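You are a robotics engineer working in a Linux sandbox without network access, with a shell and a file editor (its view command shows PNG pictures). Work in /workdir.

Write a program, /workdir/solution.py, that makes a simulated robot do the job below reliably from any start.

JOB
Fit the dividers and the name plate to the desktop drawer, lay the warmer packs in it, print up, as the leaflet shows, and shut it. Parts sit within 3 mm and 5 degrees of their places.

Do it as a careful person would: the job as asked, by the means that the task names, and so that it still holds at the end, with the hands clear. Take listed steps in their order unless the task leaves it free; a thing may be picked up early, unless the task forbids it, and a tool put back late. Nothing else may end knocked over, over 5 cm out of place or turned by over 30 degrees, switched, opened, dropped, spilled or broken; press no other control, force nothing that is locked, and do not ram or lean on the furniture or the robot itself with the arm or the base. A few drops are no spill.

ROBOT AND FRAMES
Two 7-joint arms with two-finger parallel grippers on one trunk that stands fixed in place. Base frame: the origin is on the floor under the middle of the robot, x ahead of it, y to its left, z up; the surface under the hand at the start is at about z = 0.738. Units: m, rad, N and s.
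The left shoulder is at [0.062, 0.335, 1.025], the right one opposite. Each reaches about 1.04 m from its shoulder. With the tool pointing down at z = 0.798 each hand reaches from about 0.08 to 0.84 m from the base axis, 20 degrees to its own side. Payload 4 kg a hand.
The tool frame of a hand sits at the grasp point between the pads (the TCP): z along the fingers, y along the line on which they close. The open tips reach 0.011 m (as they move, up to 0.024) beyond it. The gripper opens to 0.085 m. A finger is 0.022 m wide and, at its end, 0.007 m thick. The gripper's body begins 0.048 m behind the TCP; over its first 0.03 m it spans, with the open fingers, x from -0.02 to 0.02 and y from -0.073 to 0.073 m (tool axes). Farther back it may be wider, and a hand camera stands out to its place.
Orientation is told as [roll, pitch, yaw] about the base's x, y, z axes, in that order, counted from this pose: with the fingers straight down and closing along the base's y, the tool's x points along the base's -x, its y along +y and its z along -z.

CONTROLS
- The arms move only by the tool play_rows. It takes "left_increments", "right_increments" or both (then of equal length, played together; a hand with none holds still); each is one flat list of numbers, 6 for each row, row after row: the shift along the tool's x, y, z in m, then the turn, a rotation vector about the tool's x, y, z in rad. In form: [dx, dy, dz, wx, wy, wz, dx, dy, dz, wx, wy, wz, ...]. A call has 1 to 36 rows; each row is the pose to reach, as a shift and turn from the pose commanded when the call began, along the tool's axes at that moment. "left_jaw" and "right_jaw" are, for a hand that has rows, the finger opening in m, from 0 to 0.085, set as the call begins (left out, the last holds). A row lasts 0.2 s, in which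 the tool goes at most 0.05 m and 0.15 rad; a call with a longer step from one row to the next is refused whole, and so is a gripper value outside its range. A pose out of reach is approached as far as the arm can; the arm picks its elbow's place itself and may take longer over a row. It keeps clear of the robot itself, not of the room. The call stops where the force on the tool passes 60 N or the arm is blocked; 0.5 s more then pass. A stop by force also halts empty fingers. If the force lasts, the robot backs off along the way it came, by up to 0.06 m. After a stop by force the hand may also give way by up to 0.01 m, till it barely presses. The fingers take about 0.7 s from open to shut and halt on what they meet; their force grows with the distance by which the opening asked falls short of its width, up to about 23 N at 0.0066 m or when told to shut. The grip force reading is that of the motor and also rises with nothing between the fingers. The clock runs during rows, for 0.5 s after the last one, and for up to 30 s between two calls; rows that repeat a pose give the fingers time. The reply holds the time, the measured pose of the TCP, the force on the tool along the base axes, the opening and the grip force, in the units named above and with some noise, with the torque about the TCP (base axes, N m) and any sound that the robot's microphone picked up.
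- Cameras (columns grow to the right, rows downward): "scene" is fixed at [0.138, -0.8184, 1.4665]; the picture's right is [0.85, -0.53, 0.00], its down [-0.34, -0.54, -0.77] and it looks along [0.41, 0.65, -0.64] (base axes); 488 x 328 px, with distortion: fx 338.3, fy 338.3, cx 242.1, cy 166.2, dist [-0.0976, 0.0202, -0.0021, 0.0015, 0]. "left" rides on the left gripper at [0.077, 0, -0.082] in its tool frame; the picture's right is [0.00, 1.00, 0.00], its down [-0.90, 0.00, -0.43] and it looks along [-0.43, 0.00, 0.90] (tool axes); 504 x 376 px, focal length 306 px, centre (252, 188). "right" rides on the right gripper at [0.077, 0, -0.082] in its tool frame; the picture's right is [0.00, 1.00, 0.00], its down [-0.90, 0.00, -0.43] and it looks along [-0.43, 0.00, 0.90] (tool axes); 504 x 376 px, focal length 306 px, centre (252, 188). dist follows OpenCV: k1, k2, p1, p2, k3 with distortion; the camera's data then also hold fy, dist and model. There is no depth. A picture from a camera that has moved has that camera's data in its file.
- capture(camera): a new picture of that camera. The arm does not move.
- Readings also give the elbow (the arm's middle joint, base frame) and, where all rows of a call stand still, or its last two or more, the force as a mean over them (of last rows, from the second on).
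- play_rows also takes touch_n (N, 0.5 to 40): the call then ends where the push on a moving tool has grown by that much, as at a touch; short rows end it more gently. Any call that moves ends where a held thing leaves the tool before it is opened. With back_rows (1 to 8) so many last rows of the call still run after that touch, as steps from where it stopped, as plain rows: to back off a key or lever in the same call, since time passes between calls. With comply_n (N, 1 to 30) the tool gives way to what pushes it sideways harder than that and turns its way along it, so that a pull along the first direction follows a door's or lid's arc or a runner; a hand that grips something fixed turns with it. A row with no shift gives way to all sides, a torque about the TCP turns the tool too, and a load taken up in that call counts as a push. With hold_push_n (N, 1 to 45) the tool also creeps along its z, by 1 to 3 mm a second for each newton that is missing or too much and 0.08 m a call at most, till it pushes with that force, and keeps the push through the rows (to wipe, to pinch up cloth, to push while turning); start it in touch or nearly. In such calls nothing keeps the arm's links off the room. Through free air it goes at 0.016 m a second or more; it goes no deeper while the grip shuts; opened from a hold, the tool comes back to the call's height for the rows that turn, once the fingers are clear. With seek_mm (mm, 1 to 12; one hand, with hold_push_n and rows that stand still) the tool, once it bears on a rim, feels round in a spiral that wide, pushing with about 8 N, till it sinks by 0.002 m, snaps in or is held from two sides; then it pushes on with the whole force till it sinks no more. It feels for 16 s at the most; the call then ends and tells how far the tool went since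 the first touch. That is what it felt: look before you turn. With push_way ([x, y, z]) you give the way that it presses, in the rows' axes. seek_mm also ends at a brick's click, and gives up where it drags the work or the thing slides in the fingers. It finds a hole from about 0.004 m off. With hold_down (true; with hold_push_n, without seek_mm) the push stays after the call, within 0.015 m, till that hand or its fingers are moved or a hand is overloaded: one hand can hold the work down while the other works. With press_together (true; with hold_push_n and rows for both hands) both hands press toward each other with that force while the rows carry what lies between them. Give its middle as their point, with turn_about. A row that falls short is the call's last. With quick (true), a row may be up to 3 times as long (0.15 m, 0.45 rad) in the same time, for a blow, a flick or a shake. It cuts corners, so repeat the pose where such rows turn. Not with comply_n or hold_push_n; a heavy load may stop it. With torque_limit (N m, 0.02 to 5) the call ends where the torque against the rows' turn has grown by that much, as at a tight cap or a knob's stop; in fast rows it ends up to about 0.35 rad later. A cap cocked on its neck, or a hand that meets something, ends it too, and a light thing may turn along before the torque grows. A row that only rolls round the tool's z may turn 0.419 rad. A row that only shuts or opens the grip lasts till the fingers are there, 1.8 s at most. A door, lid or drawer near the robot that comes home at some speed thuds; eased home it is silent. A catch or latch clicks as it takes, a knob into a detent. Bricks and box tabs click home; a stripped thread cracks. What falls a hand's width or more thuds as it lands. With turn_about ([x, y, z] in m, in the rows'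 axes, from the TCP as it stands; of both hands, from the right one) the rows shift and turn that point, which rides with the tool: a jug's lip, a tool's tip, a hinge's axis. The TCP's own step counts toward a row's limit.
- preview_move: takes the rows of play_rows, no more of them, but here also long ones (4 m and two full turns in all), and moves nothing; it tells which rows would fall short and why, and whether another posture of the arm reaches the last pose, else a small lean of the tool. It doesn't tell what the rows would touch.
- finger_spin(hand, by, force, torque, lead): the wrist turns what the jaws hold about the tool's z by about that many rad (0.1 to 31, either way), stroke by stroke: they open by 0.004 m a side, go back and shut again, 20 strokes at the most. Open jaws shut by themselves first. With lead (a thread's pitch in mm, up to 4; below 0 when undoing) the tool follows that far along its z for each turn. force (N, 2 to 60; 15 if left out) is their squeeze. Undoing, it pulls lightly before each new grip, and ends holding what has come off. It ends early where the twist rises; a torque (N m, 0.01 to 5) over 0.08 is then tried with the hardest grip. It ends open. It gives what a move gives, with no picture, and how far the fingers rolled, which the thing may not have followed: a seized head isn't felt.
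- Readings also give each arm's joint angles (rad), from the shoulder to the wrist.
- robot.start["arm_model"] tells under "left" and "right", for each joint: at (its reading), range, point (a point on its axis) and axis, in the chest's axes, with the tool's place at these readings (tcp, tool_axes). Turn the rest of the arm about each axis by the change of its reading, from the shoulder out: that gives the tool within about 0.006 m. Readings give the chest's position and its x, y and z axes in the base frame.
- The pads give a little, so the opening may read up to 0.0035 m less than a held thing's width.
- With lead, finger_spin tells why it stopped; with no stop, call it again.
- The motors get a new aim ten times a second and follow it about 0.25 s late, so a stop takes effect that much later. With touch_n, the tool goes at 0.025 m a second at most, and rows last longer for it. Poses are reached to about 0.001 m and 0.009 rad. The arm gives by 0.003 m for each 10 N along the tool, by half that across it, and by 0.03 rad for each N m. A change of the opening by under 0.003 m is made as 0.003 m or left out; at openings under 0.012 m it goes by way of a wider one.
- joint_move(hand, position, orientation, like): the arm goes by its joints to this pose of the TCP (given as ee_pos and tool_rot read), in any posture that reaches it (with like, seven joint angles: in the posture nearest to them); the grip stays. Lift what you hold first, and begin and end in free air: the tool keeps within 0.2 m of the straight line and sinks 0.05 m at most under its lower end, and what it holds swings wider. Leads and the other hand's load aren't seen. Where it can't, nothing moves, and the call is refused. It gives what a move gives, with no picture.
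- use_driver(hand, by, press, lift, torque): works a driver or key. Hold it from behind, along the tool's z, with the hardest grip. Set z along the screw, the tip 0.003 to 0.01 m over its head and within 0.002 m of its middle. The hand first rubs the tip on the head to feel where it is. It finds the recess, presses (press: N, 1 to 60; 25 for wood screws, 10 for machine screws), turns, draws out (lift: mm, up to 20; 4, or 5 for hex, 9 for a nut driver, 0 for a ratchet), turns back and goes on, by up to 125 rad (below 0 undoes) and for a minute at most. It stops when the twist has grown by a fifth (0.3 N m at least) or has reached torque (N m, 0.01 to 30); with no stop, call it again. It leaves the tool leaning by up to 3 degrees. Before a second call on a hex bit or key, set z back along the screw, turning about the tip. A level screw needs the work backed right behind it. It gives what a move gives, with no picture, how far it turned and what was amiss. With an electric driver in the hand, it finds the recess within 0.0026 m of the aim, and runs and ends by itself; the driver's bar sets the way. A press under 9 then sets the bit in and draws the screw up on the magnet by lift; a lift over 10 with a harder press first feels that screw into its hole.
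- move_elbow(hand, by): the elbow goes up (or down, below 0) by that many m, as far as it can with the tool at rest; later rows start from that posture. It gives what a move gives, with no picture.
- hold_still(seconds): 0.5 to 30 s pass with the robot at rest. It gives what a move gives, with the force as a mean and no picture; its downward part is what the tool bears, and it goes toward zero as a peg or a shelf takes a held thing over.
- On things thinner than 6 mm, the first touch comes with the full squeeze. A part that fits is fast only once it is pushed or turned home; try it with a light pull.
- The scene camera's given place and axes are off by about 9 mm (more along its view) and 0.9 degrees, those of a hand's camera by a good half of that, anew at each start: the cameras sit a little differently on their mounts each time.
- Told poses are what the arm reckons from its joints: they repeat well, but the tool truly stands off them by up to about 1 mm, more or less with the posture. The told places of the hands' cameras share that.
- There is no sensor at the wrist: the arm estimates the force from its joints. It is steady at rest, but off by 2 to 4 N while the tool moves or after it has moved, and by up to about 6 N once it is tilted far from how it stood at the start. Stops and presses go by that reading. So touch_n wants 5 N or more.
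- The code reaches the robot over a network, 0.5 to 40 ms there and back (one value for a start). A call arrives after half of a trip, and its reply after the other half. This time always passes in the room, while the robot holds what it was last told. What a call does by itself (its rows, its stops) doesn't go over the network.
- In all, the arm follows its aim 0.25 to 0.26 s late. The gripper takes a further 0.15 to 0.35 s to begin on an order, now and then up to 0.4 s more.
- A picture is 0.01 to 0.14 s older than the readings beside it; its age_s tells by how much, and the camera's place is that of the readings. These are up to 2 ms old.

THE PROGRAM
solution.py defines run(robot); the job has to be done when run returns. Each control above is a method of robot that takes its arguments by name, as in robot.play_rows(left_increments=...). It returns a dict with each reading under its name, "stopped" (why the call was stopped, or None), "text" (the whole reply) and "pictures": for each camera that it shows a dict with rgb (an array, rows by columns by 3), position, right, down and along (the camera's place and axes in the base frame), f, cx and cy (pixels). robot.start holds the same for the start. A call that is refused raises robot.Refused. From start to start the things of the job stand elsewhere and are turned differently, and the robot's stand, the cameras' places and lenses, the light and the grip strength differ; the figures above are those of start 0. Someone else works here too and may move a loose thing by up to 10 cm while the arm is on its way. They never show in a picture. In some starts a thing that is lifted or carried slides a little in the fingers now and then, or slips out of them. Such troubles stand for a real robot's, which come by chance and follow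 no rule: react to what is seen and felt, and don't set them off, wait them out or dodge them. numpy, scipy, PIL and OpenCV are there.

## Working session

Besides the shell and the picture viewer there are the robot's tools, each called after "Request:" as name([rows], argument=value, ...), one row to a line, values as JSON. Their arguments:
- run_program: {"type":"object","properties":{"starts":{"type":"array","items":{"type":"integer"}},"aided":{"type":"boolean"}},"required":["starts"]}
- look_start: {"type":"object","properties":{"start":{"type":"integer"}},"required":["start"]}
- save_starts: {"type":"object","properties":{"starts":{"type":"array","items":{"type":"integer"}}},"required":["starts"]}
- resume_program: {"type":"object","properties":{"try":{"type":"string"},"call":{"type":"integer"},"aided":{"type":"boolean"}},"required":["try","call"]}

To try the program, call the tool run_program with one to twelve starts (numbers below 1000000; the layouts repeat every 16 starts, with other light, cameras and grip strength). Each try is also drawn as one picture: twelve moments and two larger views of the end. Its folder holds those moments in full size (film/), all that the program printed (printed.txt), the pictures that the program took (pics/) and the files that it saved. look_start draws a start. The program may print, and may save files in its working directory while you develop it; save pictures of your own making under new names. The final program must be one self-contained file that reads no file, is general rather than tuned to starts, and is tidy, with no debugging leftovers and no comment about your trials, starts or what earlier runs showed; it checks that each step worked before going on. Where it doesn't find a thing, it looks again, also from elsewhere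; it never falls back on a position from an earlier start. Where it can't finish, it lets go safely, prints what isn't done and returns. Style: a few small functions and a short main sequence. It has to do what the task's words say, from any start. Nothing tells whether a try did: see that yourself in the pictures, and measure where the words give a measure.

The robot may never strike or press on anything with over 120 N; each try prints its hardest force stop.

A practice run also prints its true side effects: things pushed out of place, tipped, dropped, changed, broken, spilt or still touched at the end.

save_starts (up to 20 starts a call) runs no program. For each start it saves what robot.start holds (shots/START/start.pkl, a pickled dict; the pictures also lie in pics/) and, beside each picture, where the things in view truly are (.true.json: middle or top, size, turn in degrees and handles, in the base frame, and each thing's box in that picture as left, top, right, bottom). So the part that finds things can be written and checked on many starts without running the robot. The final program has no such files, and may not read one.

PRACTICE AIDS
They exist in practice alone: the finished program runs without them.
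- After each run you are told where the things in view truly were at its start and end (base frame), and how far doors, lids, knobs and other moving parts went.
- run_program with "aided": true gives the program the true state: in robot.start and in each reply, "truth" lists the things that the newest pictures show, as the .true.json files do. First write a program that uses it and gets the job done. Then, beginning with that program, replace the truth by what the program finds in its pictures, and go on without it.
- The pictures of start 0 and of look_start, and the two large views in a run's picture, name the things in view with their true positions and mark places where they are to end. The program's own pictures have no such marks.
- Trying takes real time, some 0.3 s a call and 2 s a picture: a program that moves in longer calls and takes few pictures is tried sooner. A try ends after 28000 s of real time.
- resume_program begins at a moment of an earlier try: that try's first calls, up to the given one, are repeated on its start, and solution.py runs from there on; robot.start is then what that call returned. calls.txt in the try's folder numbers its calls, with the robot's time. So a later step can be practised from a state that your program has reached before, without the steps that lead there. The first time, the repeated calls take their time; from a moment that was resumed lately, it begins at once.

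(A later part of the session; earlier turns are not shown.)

```bash
cd /workdir && ls && wc -l fin/*.py && cat fin/a.py fin/b.py
```

```text
b.sh
cfg.py
dev3.py
e1.py
e2.py
e3.py
e90.py
ed.py
ev.py
ex1.py
ex10.py
ex11.py
ex12.py
ex13.py
ex14.py
ex2.py
ex3.py
ex4.py
ex5.py
ex6.py
ex7.py
ex8.py
ex9.py
fin
fin_v057
final.py
keep_v057.py
l.sh
lg.py
lib_motion.py
m.sh
man.py
meas.py
mont.py
my
n.sh
p.sh
pics
q.sh
r.sh
rep.py
replay.py
rp.py
rs.py
runs
shots
solution.py
src
src_bak1
src_bak2
start0
t1.py
t2.py
t20.py
t21.py
t22.py
t23.py
t24.py
t25.py
t26.py
t27.py
t28.py
t29.py
t3.py
t30.py
t31.py
t32.py
t33.py
t34.py
t35.py
t4.py
t40.py
t41.py
t42.py
t43.py
t44.py
t45.py
t46.py
t47.py
t48.py
t49.py
t5.py
t50.py
t51.py
t52.py
t53.py
t54.py
t55.py
t56.py
t57.py
t58.py
t59.py
t60.py
t61.py
t62.py
t63.py
t64.py
t65.py
t66.py
t67.py
t68.py
t69.py
t70.py
t71.py
t72.py
t73.py
t74.py
t75.py
t80.py
t81.py
t82.py
t83.py
t84.py
t85.py
t86.py
t87.py
t90.py
t91.py
t92.py
t93.py
t94.py
t95.py
t96.py
t97.py
t98.py
tru.py
x.sh
y.sh
  283 fin/a.py
  368 fin/b.py
  192 fin/c.py
  155 fin/d.py
  201 fin/e.py
  297 fin/f.py
  189 fin/g.py
   74 fin/z.py
 1759 total
"""Fits the dividers and the name plate to the desktop drawer, fills it with the warmer packs and shuts it.

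The order is the leaflet's: long divider, short dividers, foot packs (back row), hand packs (front row),
name plate, shut. Things are measured by fitting models of their edges to the hand cameras' pictures.
Poses are 4 x 4 matrices in the base frame; lengths are in m, angles in rad. The main sequence is run(), at the end.
"""
import collections
import contextlib
import functools
import itertools

import cv2
import numpy as np
from scipy.optimize import least_squares
from scipy.spatial.transform import Rotation

PI = np.pi


class Trouble(Exception):
    """A step could not be done."""


class OutOfReach(Trouble):
    """A hand stopped short of its aim without having met anything."""


class NoRoom(Trouble):
    """The fingers cannot get at a thing."""


# ---------------------------------------------------------------- poses

def shift(x=0.0, y=0.0, z=0.0):
    pose = np.eye(4)
    pose[:3, 3] = x, y, z
    return pose


def turn(x=0.0, y=0.0, z=0.0):
    pose = np.eye(4)
    pose[:3, :3] = Rotation.from_rotvec([x, y, z]).as_matrix()
    return pose


def from_six(six):
    """The pose, or poses, of a shift and a rotation vector."""
    six = np.asarray(six, float)
    pose = np.tile(np.eye(4), six.shape[:-1] + (1, 1))
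    pose[..., :3, :3], pose[..., :3, 3] = Rotation.from_rotvec(six[..., 3:]).as_matrix(), six[..., :3]
    return pose


def to_six(pose):
    return np.r_[pose[:3, 3], Rotation.from_matrix(pose[:3, :3]).as_rotvec()]


def between(a, b):
    """Pose b in the axes of pose a."""
    return np.linalg.solve(a, b)


def apply(pose, points):
    return np.asarray(points) @ pose[:3, :3].T + pose[:3, 3]


def heading(pose):
    return np.arctan2(pose[1, 0], pose[0, 0])


def wrap(angle):
    return (angle + PI) % (2 * PI) - PI


def level(pose):
    return shift(*pose[:3, 3]) @ turn(z=heading(pose))


def at_height(pose, z):
    return shift(z=z - pose[2, 3]) @ pose


def gap(a, b):
    return np.linalg.norm(a[:2, 3] - b[:2, 3])


def span(reach, step):
    return np.arange(-round(reach / step), round(reach / step) + 1) * step


# ---------------------------------------------------------------- shapes

def box(x0, x1, y0, y1, z0, z1):
    return np.sort([[x0, y0, z0], [x1, y1, z1]], axis=0)


def box_edges(groups, step):
    """Points and directions along the real edges of a body made of boxes; each group is of one material."""
    boxes = np.array([b for group in groups for b in group])
    material = np.array([i + 1 for i, group in enumerate(groups) for _ in group])
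    points, directions = [], []
    for (low, high), axis, corner in itertools.product(boxes, range(3), ((0, 0), (0, 1), (1, 0), (1, 1))):
        count = max(1, round((high[axis] - low[axis]) / step))
        across = [k for k in range(3) if k != axis]
        share = np.zeros((count, 3))
        share[:, axis], share[:, across] = (np.arange(count) + 0.5) / count, corner
        line = low + share * (high - low)
        around = []
        for side in ((1, 1), (1, -1), (-1, -1), (-1, 1)):
            probe = (line + 2e-5 * np.array(side) @ np.eye(3)[across])[:, None]
            around.append((((probe > boxes[:, 0]) & (probe < boxes[:, 1])).all(2) * material).max(1))
        a, b, c, d = around
        real = ~((a == b) & (c == d) | (a == d) & (b == c)) & (np.min(around, 0) == 0)
        points += list(line[real])
        directions += [np.eye(3)[axis]] * real.sum()
    return np.array(points), np.array(directions)


def line_edges(lines, count):
    """Points and directions along lines that are given by their corners."""
    starts, sides = np.vstack([line[:-1] for line in lines]), np.vstack([np.diff(line, axis=0) for line in lines])
    points = starts + np.linspace(0.1, 0.9, count)[:, None, None] * sides
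    return points.reshape(-1, 3), np.tile(sides / np.linalg.norm(sides, axis=1, keepdims=True), (count, 1))


class Shape:
    """Solid boxes, which hide what is behind them, and points on the edges that show in a picture."""

    def __init__(self, *groups, step=0.003, edges=None):
        self.boxes = np.array([b for group in groups for b in group])
        self.half = self.boxes[:, 1].max(0)
        self.step = step
        self.points, self.directions = box_edges(groups, step) if edges is None else edges


class Thing:
    def __init__(self, name, shape, pose):
        self.name, self.shape, self.pose = name, shape, pose

    def at(self, pose):
        """Its like, in another pose."""
        return Thing(self.name, self.shape, pose)


def placed(things):
    """The boxes of things that stand square to their frame."""
    return [np.sort(apply(thing.pose, b), 0) for thing in things for b in thing.shape.boxes]


def inside(points, things):
    """Whether any of the points lies within one of the things."""
    for thing in things:
        own, boxes = apply(np.linalg.inv(thing.pose), points)[:, None], thing.shape.boxes
        boxes = boxes[((own.max(0) > boxes[:, 0]) & (own.min(0) < boxes[:, 1])).all(1)]
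        if ((own > boxes[:, 0]) & (own < boxes[:, 1])).all(2).any():
            return True
    return False


# Sizes in the drawer's frame: origin in the middle of its floor, x toward its back, z up.
INNER_X, INNER_Y, WALL, WALL_TOP = 0.0953, 0.1803, 0.0068, 0.034
FRONT_X, FRONT_TOP, GUIDE_TOP, DIVIDER_TOP = -0.114, 0.0535, 0.031, 0.032
GUIDES_Y = (-0.09, 0.0, 0.09)
HOLDER_Y, HOLDER_FLOOR, HOLDER_TOP = -0.120, 0.009, 0.030
HANDLE_X, HANDLE_Z, HANDLE_BAR = -0.134, 0.018, 0.008
TABLE_Z, TRAVEL, CASE_X, CASE_TOP = -0.017, 0.200, 0.098, 0.055

TRAY_FLOOR = 0.006                              # over the table
DIAMOND = np.array([0.0023, 0, 0.01])           # the middle of a pack's printed diamond, from the pack's own
NO_EDGES = (np.zeros((0, 3)), np.zeros((0, 3)))


def drawer_shape(*parts):
    x, y = INNER_X, INNER_Y
    body, guides = [box(-x, x, -y, y, -0.005, 0)], []
    holder = [box(-0.1205, FRONT_X, HOLDER_Y - 0.034, HOLDER_Y + 0.034, 0.004, HOLDER_FLOOR)]
    for s in (1, -1):
        body += [box(-x - WALL, x + WALL, s * y, s * (y + WALL), -0.005, WALL_TOP),
                 box(s * x, s * (x + WALL), -y, y, -0.005, WALL_TOP)]
        for near, far in ((0.0024, 0.0059), (-0.0024, -0.0059)):
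            guides += [box(near, far, s * y, s * (y - 0.0045), 0, GUIDE_TOP)]
            guides += [box(s * x, s * (x - 0.0045), g + near, g + far, 0, GUIDE_TOP) for g in GUIDES_Y]
        holder += [box(-0.1205, -0.1187, HOLDER_Y + s * 0.034, HOLDER_Y + s * 0.0265, 0.004, HOLDER_TOP),
                   box(-0.1187, FRONT_X, HOLDER_Y + s * 0.034, HOLDER_Y + s * 0.031, 0.004, HOLDER_TOP)]
    return Shape(body, [box(FRONT_X, -x - WALL, -0.1975, 0.1975, -0.013, FRONT_TOP)], guides + placed(parts), holder)


def divider_boxes(length, slots, side):
    """A divider about its middle, with flared slots of half its height in its upper (1) or lower (-1) side."""
    boxes = [box(-length / 2, length / 2, -0.002, 0.002, 0, -side * 0.016)]
    for half_width, low, high in ((0.0024, 0, 0.0135), (0.004, 0.0135, 0.016)):
        cuts = [-length / 2] + [s + d for s in slots for d in (-half_width, half_width)] + [length / 2]
        boxes += [box(a, b, -0.002, 0.002, side * low, side * high) for a, b in zip(cuts[::2], cuts[1::2])]
    return boxes


def pack_shape():
    """A pack about its middle, x toward the top of its print. It is measured by the printed diamond."""
    corners = np.array([(1, 0, 0), (0, 1, 0), (-1, 0, 0), (0, -1, 0), (1, 0, 0)]) * (0.0191, 0.0232, 0) + DIAMOND
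    return Shape([box(-0.043, 0.043, -0.028, 0.028, -0.01, 0.01)], step=0.0015, edges=line_edges([corners], 17))


def pads_shape():
    """The edges of the wide open fingers that the hand's own camera sees well, in the tool's frame."""
    flank = [(0.011, 0.0497, -0.002), (0.011, 0.0497, -0.0262), (0.011, 0.0444, -0.0262), (0.011, 0.0444, 0.01)]
    rubber = [(0.008, 0.043, 0.0115), (-0.011, 0.043, 0.0115), (-0.011, 0.043, -0.0262)]
    return Shape([box(-0.011, 0.011, s * 0.043, s * 0.0497, -0.0262, 0.0115) for s in (1, -1)], step=0.0005,
                 edges=line_edges([np.multiply(line, (1, s, 1)) for line in (flank, rubber) for s in (1, -1)], 36))


def tray_boxes():
    """The divider tray about the middle of its foot."""
    x, y, rim = 0.1925, 0.09, 0.005
    return [box(-x, x, -y, y, 0, TRAY_FLOOR)] + [b for s in (1, -1) for b in (
        box(-x, x, s * y, s * (y - rim), 0, 0.01), box(s * x, s * (x - rim), -y, y, 0, 0.01))]


def stand_boxes(part):
    """The blocks that keep a part upright in the tray."""
    start, end = {LONG: (0.125, 0.139), SHORT: (0.0545, 0.0685), PLATE: (0, 0.02)}[part.shape]
    block = box(start, end, 0.0025, 0.0075, -0.018, -0.005)
    return [np.sort(apply(part.pose, block * (x, y, 1)), 0) for x in (1, -1) for y in (1, -1)]


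DRAWER = drawer_shape()
CASE = Shape([box(0, 0.215, -0.2, 0.2, CASE_TOP - 0.0095, CASE_TOP)]
             + [box(0, 0.215, s * 0.2, s * 0.1905, TABLE_Z, CASE_TOP) for s in (1, -1)])
LONG = Shape(divider_boxes(0.359, GUIDES_Y, 1), step=0.002)
SHORT = Shape(divider_boxes(0.189, [0.0], -1), step=0.002)
PLATE = Shape([box(-0.03, 0.03, -0.0015, 0.0015, -0.018, 0.018)], step=0.001)
PACK = pack_shape()
BLANK = Shape([box(-0.0378, 0.0378, -0.0272, 0.0272, -0.0087, 0.0087)], step=0.002)   # a pack whose print is hidden
PADS = pads_shape()

# The table with the hollows of the unit filled, and the levels on which a part can lie flat, in the drawer's frame.
TABLE = Shape([box(-1, 1, -1, 1, TABLE_Z - 0.3, TABLE_Z - 0.001), box(FRONT_X, CASE_X, -0.187, 0.187, TABLE_Z, -0.001),
               box(CASE_X, 0.313, -0.2, 0.2, TABLE_Z, CASE_TOP - 0.001)], edges=NO_EDGES)
FLOORS = (TABLE_Z, TABLE_Z + TRAY_FLOOR, 0, 2 * PACK.half[2], DIVIDER_TOP, WALL_TOP, CASE_TOP)

# The turns that bring each of a thing's sides to the top.
SIDES = [turn(x * PI / 2, y * PI / 2).round() for x, y in ((0, 0), (1, 0), (0, 1), (2, 0), (-1, 0), (0, -1))]

# The parts in their stands, in the divider tray's frame.
STANDS = ([Thing("long divider", LONG, shift(0, -0.06, 0.022))]
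          + [Thing("short divider", SHORT, shift(-0.08, y, 0.022)) for y in (-0.025, 0.01, 0.045)]
          + [Thing("name plate", PLATE, shift(0.07, 0.03, 0.024) @ turn(z=PI / 2))])
FULL_TRAY = Shape(tray_boxes(), placed(STANDS))
TRAY = Shape(tray_boxes() + [b for part in STANDS for b in stand_boxes(part)])

# Where things go, in the drawer's frame.
DIVIDER_SEATS = ([Thing("long divider", LONG, shift(0, 0, 0.016) @ turn(z=PI / 2))]
                 + [Thing("short divider", SHORT, shift(0, y, 0.016)) for y in GUIDES_Y[::-1]])
PACK_SEATS = [Thing(name, PACK, shift(x, y, 0.01))
              for name, x in (("foot warmer pack", 0.0485), ("hand warmer pack", -0.0485))
              for y in (0.1355, 0.045, -0.045, -0.1355)]
PLATE_SEAT = Thing("name plate", PLATE, shift(-0.1163, HOLDER_Y, HOLDER_FLOOR + 0.018) @ turn(z=PI / 2))
DIVIDED_DRAWER = drawer_shape(*DIVIDER_SEATS)


def tip_reach(opening):
    """How far the fingertips reach beyond the TCP."""
    return np.sqrt(0.0571 ** 2 - (opening / 2 - 0.0053) ** 2) - 0.0327


@functools.cache
def hand_points(opening):
    """Points on the fingers, the gripper's body and its camera, in the tool's frame."""
    inner, tip = opening / 2, tip_reach(opening)
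    profile = np.array([(0, 7), (4, 8), (8, 11), (13, 13), (22, 13), (30, 14), (37, 21), (43, 26), (54, 32)]) / 1000
    fingers = [(x * (0.011 + back / 4), side * (inner + share * thick), tip - back) for back, thick in profile
               for x in span(1, 1 / 3) for side in (1, -1) for share in (0, 0.3, 0.65, 1)]
    bars = (-0.02, -0.048, 0.073), (0.02, -0.048, 0.073), (-0.04, -0.08, 0.04), (0.095, -0.07, 0.045)
    return np.array(fingers + [(x, y, z) for x, z, half in bars for y in np.linspace(-half, half, 7)])


def hand_shape(opening):
    inner, tip = opening / 2, tip_reach(opening)
    fingers = [b for s in (1, -1) for b in (
        box(-0.014, 0.014, s * (inner - 0.002), s * (inner + 0.016), tip - 0.04, tip + 0.003),
        box(-0.022, 0.022, s * (inner - 0.002), s * 0.075, -0.07, tip - 0.034))]
    return Shape(fingers + [box(-0.04, 0.04, -0.06, 0.06, -0.3, -0.05)], edges=NO_EDGES)


# ---------------------------------------------------------------- seeing

LEGIBLE = 0.55                                  # how well the name shows at least on a plate that is in its place
BINS = 12                                       # directions that edges are sorted into

# How far a fit may shift and turn a thing, by its own axes.
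ON_TABLE = (0.01, 0.01, 0.005, 0, 0, 0.05)
ANY_WAY = (0.01, 0.01, 0.01, 0.02, 0.02, 0.05)
LYING = (0.01, 0.01, 0.03, 0.02, 0.02, 0.05)
TUMBLED = (0.01, 0.01, 0.01, 0.1, 0.1, 0.1)
SLIDING = (0.005, 0.005, 0.0003, 0, 0, 0.02)
ALONG_X = (0.005, 0, 0, 0, 0, 0)
IN_STAND = (0, 0.004, 0.0005, 0.05, 0, 0.04)
FLAT = (0.01, 0.0002, 0.01, 0.002, 0.1, 0.001)
IN_SEAT = (0.0005, 0.0005, 0.002, 0.02, 0.01, 0.002)
IN_HAND = (0.005, 0.0005, 0.005, 0.01, 0.05, 0.005)
PACK_IN_HAND = (0.005, 0.001, 0.005, 0.03, 0.05, 0.005)
IN_GUIDES = (0.0005, 0.0005, 0.005, 0, 0.05, 0)
SLIGHTLY = (0.002, 0.002, 0.002, 0.003, 0.003, 0.004)
FIXED = (0,) * 6


def find_edges(light):
    """For each direction, how surely (0 to 1) an edge runs that way through each pixel."""
    smooth = cv2.GaussianBlur(light, (0, 0), 0.7)
    gx, gy = (cv2.Sobel(smooth, cv2.CV_32F, *order) / 8 for order in ((1, 0), (0, 1)))
    xx, yy, xy = (cv2.GaussianBlur(p.sum(2), (0, 0), 0.7) for p in (gx * gx, gy * gy, gx * gy))
    strength = np.hypot(xx - yy, 2 * xy) ** 0.75
    across = np.arctan2(2 * xy, xx - yy) / 2
    sure = strength / (strength + 0.03 ** 1.5)
    return np.array([sure * np.sin(across - k * PI / BINS) ** 16 for k in range(BINS)])


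class View:
    """A picture of a hand's camera. The arm holds the corrections to the camera's told place."""

    def __init__(self, picture, arm, hands):
< truncated lines 459-516 >
...ight in (new - np.median(new - old, (0, 1)), old))
        change = np.maximum(new - cv2.dilate(old, None), cv2.erode(old, None) - new).max(2)
        self.edges = fresh * np.clip(cv2.dilate(cv2.blur(change, (3, 3)), np.ones((7, 7))) / 0.06 - 0.5, 0, 1)

    def edge_maps(self, slack):
        """The edges, widened by slack pixels. The border stands for all that is out of the picture."""
        disc = cv2.getStructuringElement(cv2.MORPH_ELLIPSE, (2 * slack + 1,) * 2)
        maps = np.array([cv2.GaussianBlur(cv2.dilate(edges, disc), (0, 0), 0.3 + slack / 2) for edges in self.edges])
        maps[:, [0, -1]] = maps[:, :, [0, -1]] = 0.2
        return maps


def outline(view, thing, others):
    """The thing's edge points that show in the view: their numbers, pixels and directions there."""
    points = apply(thing.pose, thing.shape.points)
    index = np.flatnonzero(view.shows(points, [] if thing.shape is PADS else [thing, *others, *view.hands.values()]))
    pixels = view.project(points[index])
    onward = view.project(points[index] + thing.shape.step * thing.shape.directions[index] @ thing.pose[:3, :3].T)
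    return index, pixels, onward - pixels


def lone_edges(view, thing, others):
    """The outline without edges that run too close to tell apart: the model's points, pixels, directions, normals."""
    index, pixels, course = outline(view, thing, others)
    length = np.linalg.norm(course, axis=1, keepdims=True) + 1e-9
    along = course / length
    normal = along[:, ::-1] * [1, -1]
    aside = abs(normal @ pixels.T - (normal * pixels).sum(1, keepdims=True))
    ahead = abs(along @ pixels.T - (along * pixels).sum(1, keepdims=True))
    alone = ~((aside > 0.7) & (aside < 2.2) & (ahead < 0.6 * length) & (abs(along @ along.T) > 0.9)).any(1)
    return thing.shape.points[index[alone]], pixels[alone], along[alone], normal[alone]


def match_edges(view, thing, others, reach):
    """Looks across the thing's edges for edges in the picture, within reach pixels.

    Gives the model's points, the pixels found, the normals there and weights (0 where none was found).
    """
    points, pixels, along, normal = lone_edges(view, thing, others)
    if not len(points):
        return points, pixels, normal, np.zeros(0)
    offsets = span(reach + 1.5, 0.5)
    grid = (pixels[:, None, None] + offsets[:, None, None] * normal[:, None, None]
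            + span(2, 1)[:, None] * along[:, None, None])
    profile = view.sample(grid).mean(2)
    slope = np.linalg.norm(profile[:, 4:] - profile[:, :-4], axis=2)
    if thing.shape is PACK:                     # only the step into the dark diamond counts, in linear light
        light = 70 * (np.maximum(profile.max(2), 0) / 160) ** 2.5
        slope = light[:, :-4] - light[:, 4:]
    before, here, after, offsets = slope[:, :-2], slope[:, 1:-1], slope[:, 2:], offsets[3:-3]
    merit = ((here >= before) & (here > after)) * np.minimum(here, 40) * np.exp(-0.5 * (offsets / reach) ** 2)
    best = np.arange(len(points)), merit.argmax(1)
    found = merit[best] > 5
    fine = 0.25 * (before - after)[best] / np.minimum((before - 2 * here + after)[best], -1e-6)
    offset = np.where(found, offsets[best[1]] + fine, 0)
    return points, pixels + offset[:, None] * normal, normal, found * np.minimum(here[best] / 20, 1)


def edge_equations(view, pose, points, found, normal):
    """The misfit in pixels, and how it changes with the thing's pose."""
    relative = between(view.pose, pose)
    seen = apply(relative, points)
    pull = view.focal / seen[:, 2:] * np.c_[normal, -(normal * seen[:, :2]).sum(1) / seen[:, 2]] @ relative[:3, :3]
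    return ((view.pixels(seen) - found) * normal).sum(1), np.c_[pull, np.cross(points, pull)]


def fit(thing, views, freedom, others=(), reaches=(4, 2.5, 1.5)):
    """Moves the thing till its edges lie on the pictures'. Gives the share of its edges in view that were found."""
    moved = np.zeros(6)
    for reach in reaches:
        matches = [match_edges(view, thing, others, reach) for view in views]
        weight = np.concatenate([m[3] for m in matches])
        if len(weight) < 12:
            return 0.0
        for tolerance in np.geomspace(reach, reach / 4, 5):
            parts = [edge_equations(view, thing.pose, *m[:3]) for view, m in zip(views, matches)]
            misfit, slopes = np.concatenate([p[0] for p in parts]), np.vstack([p[1] for p in parts]) * freedom
            weighted = slopes.T * (weight ** 2 / (1 + (misfit / tolerance) ** 2))
            step = -np.linalg.solve(weighted @ slopes + np.eye(6), weighted @ misfit + moved)
            moved += step
            thing.pose = thing.pose @ from_six(step * freedom)
    return float(np.mean((weight > 0) & (abs(misfit) < 1)))


def scan(thing, view, poses, slack, others=(), count=160):
    """For each of many poses, how well (0 to 1) the thing's edges would lie on edges of the picture."""
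    maps = view.edge_maps(slack)
    index, pixels, course = outline(view, thing, others)
    if not len(index):
        return np.zeros(len(poses))
    cell, crowd = np.unique(pixels // 6 @ [1, 1000], return_inverse=True, return_counts=True)[1:]
    worth = np.cumsum(np.minimum(np.linalg.norm(course, axis=1), 12 / crowd[cell]))
    index = index[np.searchsorted(worth, (np.arange(count) + 0.5) / count * worth[-1])]
    points = thing.shape.points[index]
    ends = np.c_[np.r_[points, points + 0.002 * thing.shape.directions[index]], np.ones(2 * count)].T
    scores = []
    for chunk in np.array_split(np.linalg.inv(view.pose) @ poses, 1 + len(poses) // 1000):
        x, y, z = (chunk[:, :3].reshape(-1, 4) @ ends).astype(np.float32).reshape(len(chunk), 3, -1).swapaxes(0, 1)
        zoom = float(view.focal) / np.maximum(z, 1e-3)
        (u, u_next), (v, v_next) = np.split(x * zoom, 2, 1), np.split(y * zoom, 2, 1)
        direction = np.rint(np.arctan2(v_next - v, u_next - u) * (BINS / PI)).astype(int) % BINS
        column, row = (np.clip(np.rint(w + float(middle)), 0, int(size) - 1).astype(int)
                       for w, middle, size in zip((u, v), view.centre, view.size))
        scores.append(maps[direction, row, column].mean(1))
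    return np.concatenate(scores)


def search(thing, views, extent, freedom, others=()):
    """Seeks the thing within extent (shifts and turns, by its own axes), from coarse to fine, then fits it.

    Gives the share of its edges that were found.
    """
    extent, random = np.array(extent, float), np.random.default_rng(0)
    pixel = min(np.linalg.norm(between(view.pose, thing.pose)[:3, 3]) / view.focal for view in views)
    half = thing.shape.half
    unit = pixel / np.r_[1, 1, 1, np.sqrt(half @ half - half ** 2)] * (extent > 0)
    slack = 2
    while np.prod(1 + 2 * np.round(extent / (2 * slack * unit + 1e-9))) > 150000:
        slack += 1
    axes = [span(reach, 2 * slack * step + 1e-9) for reach, step in zip(extent, unit)]
    moves = np.stack(np.meshgrid(*axes), -1).reshape(-1, 6)
    while True:
        poses = thing.pose @ from_six(moves)
        scores = sum(scan(thing, view, poses, slack, others, 120 if len(poses) > 9000 else 300) for view in views)
        order = np.argsort(0.01 * len(views) * ((moves / (extent + 1e-9)) ** 4).sum(1) - scores)
        if slack == 0:
            break
        kept = moves[order[:30 * slack]]
        moves = np.r_[kept, np.resize(kept, (4000, 6)) + random.normal(0, 0.7 * slack, (4000, 6)) * unit]
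        slack = slack * 2 // 3
    thing.pose = poses[order[0]]
    return fit(thing, views, freedom, others, (7, 4, 2, 1.5) if thing.shape is PACK else (2.5, 1.5, 1.5))


def align_ends(part, views, reach, others=()):
    """Shifts a part along its length, of which only its ends and slots tell, till these lie on edges."""
    offsets, merit = span(reach, 0.00025), 0
    for view in views:
        index, _, course = outline(view, part, others)
        across = part.shape.directions[index, 0] == 0
        if across.any():
            length = np.linalg.norm(course[across], axis=1) + 1e-9
            normal = course[across, ::-1] * [1, -1] / length[:, None]
            points = part.shape.points[index[across]] + offsets[:, None, None] * [1, 0, 0]
            spots = view.project(apply(part.pose, points))
            step = np.linalg.norm(view.sample(spots + 0.7 * normal) - view.sample(spots - 0.7 * normal), axis=2)
            merit = merit + step ** 2 / (step ** 2 + 12 ** 2) @ length
    part.pose = part.pose @ shift(offsets[np.argmax((merit + 1) * (1 - 0.3 * (offsets / reach) ** 2))])


def calibrate(arm, drawer, views, others):
    """Finds the drawer's pose and how the camera sits on its mount, from views of the drawer past the open fingers.

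    Gives the share of the edges that agree with the result.
    """
    extent, tool = (0.025, 0.025, 0.02, 0, 0, 0.04), views[0].hands[arm.side].pose
    pads = Thing("pads", PADS, tool)
    search(pads, views[:1], extent, ANY_WAY)
    arm.mount = arm.mount @ between(views[0].pose, tool) @ between(pads.pose, views[0].pose)
    search(drawer, views, extent, ON_TABLE, others)
    sightings = ([(view, drawer, 1) for view in views]
                 + [(view, pads.at(view.hands[arm.side].pose), 2) for view in views])
    start, guess = drawer.pose, np.r_[to_six(arm.mount), np.zeros(4)]

    def misfit(values):
        arm.mount, drawer.pose = from_six(values[:6]), start @ shift(*values[6:9]) @ turn(z=values[9])
        return np.concatenate([((view.project(apply(thing.pose, points)) - found) * normal).sum(1) * weight * trust
                               for (view, thing, trust), (points, found, normal, weight) in zip(sightings, matches)])

    for reach in (4, 3, 2, 1.5):
        matches = [match_edges(view, thing, others, reach) for view, thing, _ in sightings]
        guess = least_squares(misfit, guess, loss="soft_l1", x_scale=0.01).x
    left_over = misfit(guess)
    return np.mean((left_over != 0) & (abs(left_over) < 2))


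def face_colours(view, pose, xs, ys):
    """The colours at a grid of points on the upper face of a pack in this pose."""
    grid = np.stack(np.meshgrid(xs, ys, [PACK.half[2]], indexing="ij"), -1)[:, :, 0]
    return view.sample(view.project(apply(pose, grid)))


def wrapper_colour(pack, view):
    return np.median(face_colours(view, pack.pose, (-0.016, -0.012, 0.016, 0.02), (-0.02, -0.016, 0.016, 0.02)), (0, 1))


def colour_match(colours, wanted):
    """How like (0 to 1) each of the colours is to the wanted one. The hue counts for more than the brightness."""
    off = np.log((abs(colours) + 8) / (wanted + 8)) @ np.transpose([[12, -12, 0], [2.5, 2.5, -5], [1, 1, 1]])
    return np.exp(-0.5 * (off ** 2).sum(-1))


def read_print(pack, view):
    """Tells the pack's kind by its colour, and its ends apart by the dark and light bands printed near them."""
    def bands(pose):
        light = face_colours(view, pose, (-0.0305, -0.0278, 0.0278, 0.0305), span(0.02, 0.001)).sum(2).mean(1)
        return np.log(light + 30) @ [1, -1, -1, 1]

    pack.pose = max((pack.pose, pack.pose @ shift(2 * DIAMOND[0]) @ turn(z=PI)), key=bands)
    red, green, _ = wrapper_colour(pack, view)
    pack.name = "foot warmer pack" if red > green else "hand warmer pack"


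def diamonds(view, z):
    """How much each pixel looks like the middle of a pack's purple diamond that lies at about height z."""
    size = 0.01 * view.focal / (view.pose[2, 3] - z)
    tint = np.float32(np.log(view.rgb + 25) @ [1, -2, 1])
    return cv2.GaussianBlur(tint, (0, 0), size) - cv2.GaussianBlur(tint, (0, 0), 2 * size)


def find_packs(view, z):
    """The packs in the view whose tops are at about height z.

    A faint diamond is one under glare if it lies by itself, but only a shadow if it lies right beside a pack.
    """
    purple, clear, faint = diamonds(view, z), [], []
    for row, column in np.argwhere((purple == cv2.dilate(purple, np.ones((41, 41)))) & (purple > 0.06)):
        if view.frames(np.array([column, row]), 16):
            pack = Thing("pack", PACK, shift(*view.on_plane((column, row), z)[0]) @ shift(*-DIAMOND))
            if search(pack, [view], (0.008, 0.008, 0, 0, 0, PI / 2), LYING) > 0.6 or purple[row, column] > 0.125:
                clear.append(pack)
            elif purple[row, column] > 0.1:
                faint.append(pack)
            read_print(pack, view)
    return clear + [pack for pack in faint if all(gap(pack.pose, other.pose) > 0.07 for other in clear)]


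def find_patch(view, colour, packs):
    """The pixel in the middle of a pack's worth of this colour that belongs to none of the packs, or None."""
    match = colour_match(view.rgb, colour)
    for pack in packs:
        cv2.fillConvexPoly(match, cv2.convexHull(np.int32(view.project(apply(pack.pose, 1.12 * BLANK.points)))), 0)
    _, most, _, pixel = cv2.minMaxLoc(cv2.GaussianBlur(match, (0, 0), 7) - cv2.GaussianBlur(match, (0, 0), 30) / 2)
    return pixel if most > 0.4 else None


def fit_blank(pack, views, others):
    """Measures by its edges a pack that may lie flat or stand on edge. Gives the share of them that was found."""
    finds = []
    for side in SIDES[:2]:
        found, axes = pack.at(pack.pose @ side), abs(side[:3, :3])
        search(found, views, np.r_[(0.025, 0.025, 0.04) @ axes, (0.6, 0.6, PI / 2) @ axes], TUMBLED)
        finds.append((search(found, views, (0.006, 0.006, 0.006, 0.2, 0.15, 0.1), TUMBLED, others), found.pose))
    share, pose = max(finds, key=lambda find: find[0])
    pack.pose = level(pose) if abs(pose[2, 2]) > np.cos(0.12) else pose @ turn(x=PI * (pose[2, 2] < 0))
    return share


@functools.cache
def lettering():
    """The name on the plate, at four pixels to the millimetre."""
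    sheet = np.zeros((48, 184), np.float32)
    for letter, left, right in zip("WARMERS", (4, 30, 55, 80, 111, 135, 161), (36, 55, 80, 111, 133, 160, 179)):
        glyph = cv2.putText(np.zeros((120, 140), np.uint8), letter, (10, 100), cv2.FONT_HERSHEY_TRIPLEX, 4, 255, 7)
        x, y, w, h = cv2.boundingRect(glyph)
        sheet[12:36, left:right] -= cv2.resize(glyph[y:y + h, x:x + w], (right - left, 24),
                                               interpolation=cv2.INTER_AREA)
    return cv2.GaussianBlur(sheet, (0, 0), 2)


def read_name(view, pose):
    """How well (up to 1) the name shows, upright and within 2 mm of where it would be on a plate in this pose."""
    side = np.sign(between(pose, view.pose)[1, 3])
    z, x = np.meshgrid(-span(0.008, 0.00025), -side * span(0.025, 0.00025), indexing="ij")
    face = view.sample(view.project(apply(pose, np.stack([x, np.full_like(x, side * PLATE.half[1]), z], -1))))
    return float(cv2.matchTemplate(face[:, :, 1].copy(), lettering(), cv2.TM_CCOEFF_NORMED).max())


def likeness(part, pose, view, others):
    """How well the view shows the part in this pose, with its slots or its name the right way up."""
    edges = scan(part.at(pose), view, pose[None], 0, others, 600)[0]
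    return (edges + read_name(view, pose)) / 2 if part.shape is PLATE else edges
```

```bash
cd /workdir && cat fin/c.py fin/d.py
```

```text
# ---------------------------------------------------------------- moving

DOWN = turn(y=PI)                               # the tool with its fingers down, at yaw 0
CAMERA_TILT = 0.4425
CAMERA = shift(0.077, 0, -0.082) @ turn(y=-CAMERA_TILT) @ turn(z=PI / 2)
WIDE = 0.085                                    # the fingers' widest opening
WRIST, UPPER_ARM = 0.31, 0.42                   # from the TCP to the wrist, and from the shoulder to the elbow
ARM_LENGTH = 0.722                              # the most that is asked from the shoulder to the wrist
EASY_JOINTS = [0, 0.3, 0, 1.6, 0, 1.25, 0]      # elbow up, fingers down, nothing twisted


def yaw_and_lean(tool):
    """Splits a tool's orientation into a turn about the vertical (0 to 2 pi) and a lean."""
    axis = np.cross([0, 0, -1], tool[:3, 2])
    size = np.linalg.norm(axis)
    lean = axis / (size + 1e-12) * np.arctan2(size, -tool[2, 2])
    return heading(turn(*-lean) @ tool @ DOWN) % (2 * PI), lean


def path(start, end, speed):
    """Rows from start to end that ease in and out. The yaw never passes 0, near which the wrist's range ends."""
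    (yaw, lean), (last_yaw, last_lean) = yaw_and_lean(start), yaw_and_lean(end)
    way, spin = end[:3, 3] - start[:3, 3], last_yaw - yaw
    rows = max(np.linalg.norm(way) / (0.2 * speed), (abs(spin) + np.linalg.norm(last_lean - lean)) / 0.14)
    count = int(np.ceil(rows)) + (2 if rows > 0.3 else 0)
    steps = np.minimum(np.minimum(np.arange(count), np.arange(count)[::-1]) + 1, 3) if count else np.ones(1)
    return [shift(*(start[:3, 3] + s * way)) @ turn(*(lean + s * (last_lean - lean))) @ turn(z=yaw + s * spin) @ DOWN
            for s in np.cumsum(steps) / steps.sum()]


def viewpoint(point, distance, yaw, slant):
    """The tool pose whose camera looks down at the point, slanted toward yaw."""
    camera = shift(*point) @ turn(z=yaw) @ turn(y=-slant) @ DOWN @ turn(z=PI / 2) @ shift(z=-distance)
    return camera @ np.linalg.inv(CAMERA)


class Arm:
    """One arm with its camera.

    It keeps the pose last commanded (aim), from which rows are counted, and small corrections to what it is told:
    of the whole arm, so that both arms agree (base), and of the camera on the hand (mount).
    """

    def __init__(self, robot, side, readings):
        self.robot, self.side, self.readings = robot, side, readings
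        self.sign = 1 if side == "left" else -1
        self.base, self.mount = np.eye(4), np.eye(4)
        self.aim = self.pose
        self.load = None
        self.shoulder = np.add(robot.start["chest position"], robot.start["arm_model"][side]["point"][1])
        self.rest = shift(0.45, 0.44 * self.sign, self.shoulder[2]) @ turn(z=PI) @ DOWN

    def read(self, name, side=None):
        return np.array(self.readings[f"{side or self.side}_{name}"], float)

    def pose_of(self, side):
        roll, pitch, yaw = self.read("tool_rot", side)
        return self.base @ shift(*self.read("ee_pos", side)) @ turn(z=yaw) @ turn(y=pitch) @ turn(x=roll) @ DOWN

    @property
    def pose(self):
        return self.pose_of(self.side)

    def hand_of(self, side):
        return Thing("hand", hand_shape(float(self.read("opening", side))), self.pose_of(side))

    @property
    def hand(self):
        return self.hand_of(self.side)

    def reaches(self, tool, spare=0.0):
        return 0.28 < np.linalg.norm(apply(tool, [0, 0, -WRIST]) - self.shoulder) < ARM_LENGTH - spare

    def at_ease(self, tool):
        """Whether the arm gets there without its elbow passing over the shoulder, which would wind it up."""
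        forearm = apply(tool, [0, 0, -WRIST]) - self.shoulder - [0, 0, UPPER_ARM]
        return self.reaches(tool, 0.01) and np.linalg.norm(forearm) > 0.39

    def easy_yaw(self, point):
        """The tool's yaw over the point with the wrist in the middle of its range."""
        return PI + np.arctan2(point[1] - self.shoulder[1], point[0] - self.shoulder[0])

    def leant(self, tool, point, angle):
        """The tool pose, tipped about the point so that the wrist comes nearer to the shoulder."""
        axis = np.cross(np.subtract(point, self.shoulder), [0, 0, 1])
        return shift(*point) @ turn(*(angle * axis / np.linalg.norm(axis))) @ np.linalg.inv(shift(*point)) @ tool

    def call(self, control, **details):
        try:
            reply = control(**details)
        except self.robot.Refused as refusal:
            raise Trouble(f"a move of the {self.side} arm is refused") from refusal
        self.readings.update(reply)
        return reply

    def play(self, poses, jaw=None, **options):
        """Plays the poses as rows. Tells whether all of them were played."""
        for first in range(0, len(poses), 36):
            chunk = poses[first:first + 36]
            order = {f"{self.side}_increments": [float(v) for p in chunk for v in to_six(between(self.aim, p))]}
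            if jaw is not None:
                order[f"{self.side}_jaw"] = float(np.clip(jaw, 0, WIDE))
            reply = self.call(self.robot.play_rows, **order, **options)
            if reply["stopped"] or "out of reach" in reply["text"]:
                self.aim = self.pose
                if "left the tool" in reply["text"]:
                    self.forget_load()
                    raise Trouble("it slipped out of the fingers")
                return False
            self.aim = chunk[-1]
        return True

    def slide(self, target, speed=0.05, **options):
        """A straight move that may touch something."""
        return self.play(path(self.aim, target, speed), **options)

    def move(self, target, speed=0.22, jaw=None):
        """A straight move through free air, checked against the measured pose."""
        for _ in range(4):
            self.play(path(self.aim, target, speed) + [target], jaw)
            miss = to_six(between(target, self.pose))
            if np.linalg.norm(miss[:3]) < 0.0015 and np.linalg.norm(miss[3:]) < 0.013:
                self.aim = self.aim @ from_six(0.3 * to_six(between(self.aim, self.pose)))
                return
            self.aim = self.pose
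            if self.readings["stopped"]:
                raise Trouble(f"the {self.side} hand meets something")
        raise OutOfReach(f"the {self.side} hand does not get to {np.round(target[:3, 3], 3)}")

    def approach(self, target):
        """A slow move between things, which is to touch none of them."""
        if not self.slide(target, 0.025, touch_n=8):
            raise Trouble(f"the {self.side} fingers meet something")

    def rise(self, z, **options):
        if self.aim[2, 3] < z - 0.002:
            self.move(at_height(self.aim, z), **options)

    def travel(self, target, clear, **options):
        """Goes to the target without coming lower on the way across than the height clear."""
        above = at_height(target, max(clear, target[2, 3]))
        self.rise(clear)
        try:
            self.move(above, **options)
        except OutOfReach:
            self.park(0.12)
            self.move(above, **options)
        if target[2, 3] < clear:
            self.move(target, **options)

    def grip(self, opening):
        """Sets the fingers, waits for them and gives their opening."""
        self.play([self.aim] * 3, opening)
        return float(self.read("opening"))

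    def forget_load(self):
        """Notes where the held thing was when it left the fingers."""
        if self.load:
            self.load.thing.pose, self.load = self.pose @ np.linalg.inv(self.load.hold), None

    def release(self, opening):
        self.forget_load()
        return self.grip(opening)

    def unwind(self):
        """Goes to rest by the joints, so that each of them ends near the middle of its range."""
        with contextlib.suppress(Trouble):
            self.call(self.robot.joint_move, hand=self.side, position=self.rest[:3, 3].tolist(),
                      orientation=[0, 0, PI], like=EASY_JOINTS)
            self.aim = self.pose

    def park(self, speed=0.22):
        if not np.allclose(self.aim, self.rest, atol=0.02):
            with contextlib.suppress(OutOfReach):
                self.rise(self.rest[2, 3] - 0.08, speed=speed)
                self.move(self.rest, speed)
            if abs(self.read("joint angles") - EASY_JOINTS).max() > 1.3 and self.aim[2, 3] > self.rest[2, 3] - 0.12:
                self.unwind()

    def look_at(self, point, distance, yaw, slant, clear):
        """A view of the point, from as near to the given viewpoint as the arm gets."""
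        wanted = viewpoint(point, distance, yaw, slant)
        tools = [self.leant(wanted, point, lean) for lean in sorted(span(0.88, 0.04), key=abs)]
        with contextlib.suppress(OutOfReach):
            self.travel(next(filter(self.at_ease, tools), wanted), clear, jaw=WIDE)
        return self.look()

    def look(self):
        picture = self.robot.capture(camera=self.side)["pictures"][self.side]
        return View(picture, self, {side: self.hand_of(side) for side in ("left", "right")})


# ---------------------------------------------------------------- the drawer

AT_STOP = 0.0018                                # how near to a stop the drawer has to be seen


class Bench:
    """The two arms, and what is known of the things before them."""

    def __init__(self, robot):
        readings = dict(robot.start)
        self.left, self.right = Arm(robot, "left", readings), Arm(robot, "right", readings)
        self.drawer, self.case = Thing("drawer", DRAWER, None), Thing("case", CASE, None)
        self.tray = Thing("tray", TRAY, None)
        self.waiting = list(STANDS)             # parts that are still in their stands
        self.packs = []                         # packs that lie about
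        self.colours = {}                       # those seen on the wrappers of each kind of pack
        self.fitted = []                        # seats that are filled
        self.loose = None                       # the thing that is being handled
        self.surveyed = None                    # views from before it was picked

    def height(self, z):
        """The height in the base frame of a level in the drawer's frame."""
        return self.drawer.pose[2, 3] + z

    @property
    def opening(self):
        return np.clip(between(self.drawer.pose, self.case.pose)[0, 3] - CASE_X + TRAVEL, 0, TRAVEL)

    def align_case(self):
        self.case.pose = self.drawer.pose @ shift(between(self.drawer.pose, self.case.pose)[0, 3])

    def contents(self):
        """The case and all that has been put in the drawer, where they now are."""
        return [self.case] + [seat.at(self.drawer.pose @ seat.pose) for seat in self.fitted]

    def tick_off(self, seat):
        self.fitted.append(seat)
        self.loose = None

    def place_tray(self, pose):
        self.tray.pose = pose
        self.waiting = [part.at(pose @ part.pose) for part in STANDS[len(STANDS) - len(self.waiting):]]

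    def other(self, arm):
        return self.right if arm is self.left else self.left

    def known(self):
        return [self.drawer, self.tray] + self.contents() + self.waiting

    def obstacles(self):
        return self.known() + self.packs + [Thing("table", TABLE, self.drawer.pose)]

    def view_drawer(self, arm, point, distance, yaw=PI, slant=0.0):
        """A view of a point that is given in the drawer's frame."""
        frame = self.drawer.pose
        return arm.look_at(apply(frame, point), distance, heading(frame) + yaw, slant, self.height(0.11))

    def look_round(self, arm, thing, distance):
        """Views of a thing from above and from both its long sides."""
        point = np.r_[thing.pose[:2, 3], min(thing.pose[2, 3], self.height(WALL_TOP))]
        yaws = heading(thing.pose) % PI + np.array([-0.5, 0.5, 1.5]) * PI
        across = yaws[abs(yaws - arm.easy_yaw(point)).argmin()]
        return [arm.look_at(point, distance, across, slant, self.height(0.11)) for slant in (-0.35, 0.03, 0.42)]


def find_drawer(bench):
    """Seeks the drawer anywhere before the robot, at about a table's height. Gives the view that shows it."""
    arm, drawer, case = bench.right, bench.drawer, bench.case
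    for x, y in ((0.55, 0.03), (0.5, -0.1), (0.5, 0.2), (0.62, 0.0)):
        drawer.pose = shift(x, y, 0.756)
        view = arm.look_at(drawer.pose[:3, 3], 0.45, PI, 0, 0)
        case.pose = drawer.pose @ shift(CASE_X - 0.04)
        if search(drawer, [view], (0.12, 0.2, 0.01, 0, 0, 0.5), ON_TABLE, [case]) > 0.55:
            case.pose = drawer.pose @ shift(CASE_X - 0.07)
            search(case, [view], (0.08, 0, 0, 0, 0, 0), ALONG_X)
            return view
    raise Trouble("the drawer is not to be seen")


def calibrate_on_drawer(bench, arm, views):
    """Looks at the drawer from several sides, which tells both its place and the camera's on the hand."""
    near = 0.05 * arm.sign
    sides = ((0, 0.31, PI, -0.4), (0, 0.28, PI, 0.35),
             (near - 0.09, 0.25, 1.5 * PI, CAMERA_TILT), (near + 0.09, 0.25, 0.5 * PI, CAMERA_TILT))
    views = views + [bench.view_drawer(arm, (-0.015, y, 0.02), *standpoint) for y, *standpoint in sides]
    share = calibrate(arm, bench.drawer, views, [bench.case])
    bench.align_case()
    search(bench.case, views, (0.02, 0, 0, 0, 0, 0), ALONG_X, [bench.drawer])
    if share < 0.75:
        raise Trouble(f"the {arm.side} camera's views of the drawer do not agree")
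    return bench.drawer.pose


def measure_drawer(bench, views, others=()):
    """Brings the drawer's pose up to date: it slides at a light touch."""
    kept, slid = bench.drawer.at(bench.drawer.pose), bench.drawer.at(bench.drawer.pose)
    others = bench.contents() + list(others)
    shares = fit(kept, views, SLIDING, others), search(slid, views, (0.015, 0.002, 0, 0, 0, 0), SLIDING, others) - 0.05
    if max(shares) > 0.5:
        bench.drawer.pose = (kept, slid)[np.argmax(shares)].pose


def look_over(bench, arm, others=()):
    """Measures the drawer and its case from above. Gives the view."""
    view = bench.view_drawer(arm, (FRONT_X + bench.opening / 2, 0, 0.03), 0.3, slant=-0.1)
    measure_drawer(bench, [view], others)
    bench.align_case()
    fit(bench.case, [view], ALONG_X, [bench.drawer])
    return view


def at_handle(bench, arm, way=0.0, back=0.0):
    """The tool's pose on the handle, or so far back from it, once the drawer has slid in by way."""
    bar = bench.drawer.pose @ shift(HANDLE_X + way, 0, HANDLE_Z)
    return bar @ turn(y=-0.5) @ turn(z=arm.sign * PI / 2) @ DOWN @ shift(z=0.008 - back - tip_reach(HANDLE_BAR))


def ease_to_stop(bench, arm, way):
    """Slides the held drawer by about way, the last of it in small steps, till the hand feels the stop."""
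    def moved():
        return (arm.pose - at_handle(bench, arm))[:3, 3] @ inward

    inward, sense = bench.drawer.pose[:3, 0], np.sign(way)
    try:
        if abs(way) > 0.025:
            arm.slide(at_handle(bench, arm, way - sense * 0.025), 0.025, touch_n=40)
        for beyond in np.arange(-0.001, 0.014, 0.0015):
            arm.slide(at_handle(bench, arm, way + sense * beyond), 0.008)
            to_go, force = abs(way) - abs(moved()), -sense * arm.read("ft_force") @ inward
            if force > (6 if to_go < 0.0015 else 42) or to_go < -0.004:
                break
    finally:
        bench.drawer.pose = bench.drawer.pose @ shift(moved())


def slide_drawer(bench, opening):
    """Takes the drawer by its handle and eases it to one of its stops, so that the catch cannot snatch it."""
    if abs(bench.opening - opening) < AT_STOP:
        return
    arm = bench.left if apply(bench.drawer.pose, (-0.3, 0, 0))[1] < 0 and not bench.left.load else bench.right
    bench.other(arm).park()
    arm.travel(at_handle(bench, arm, back=0.03), bench.height(0.11), jaw=0.016)
    arm.approach(at_handle(bench, arm))
    if abs(arm.grip(0) - HANDLE_BAR) > 0.004:
        raise Trouble("the handle is not in the fingers")
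    ease_to_stop(bench, arm, bench.opening - opening)
    arm.slide(at_handle(bench, arm), 0.008)
    arm.grip(0.016)
    arm.slide(at_handle(bench, arm, back=0.03), 0.03)
    look_over(bench, arm)
    arm.park()
    if abs(bench.opening - opening) > AT_STOP:
        raise Trouble("the drawer does not go all the way")
```

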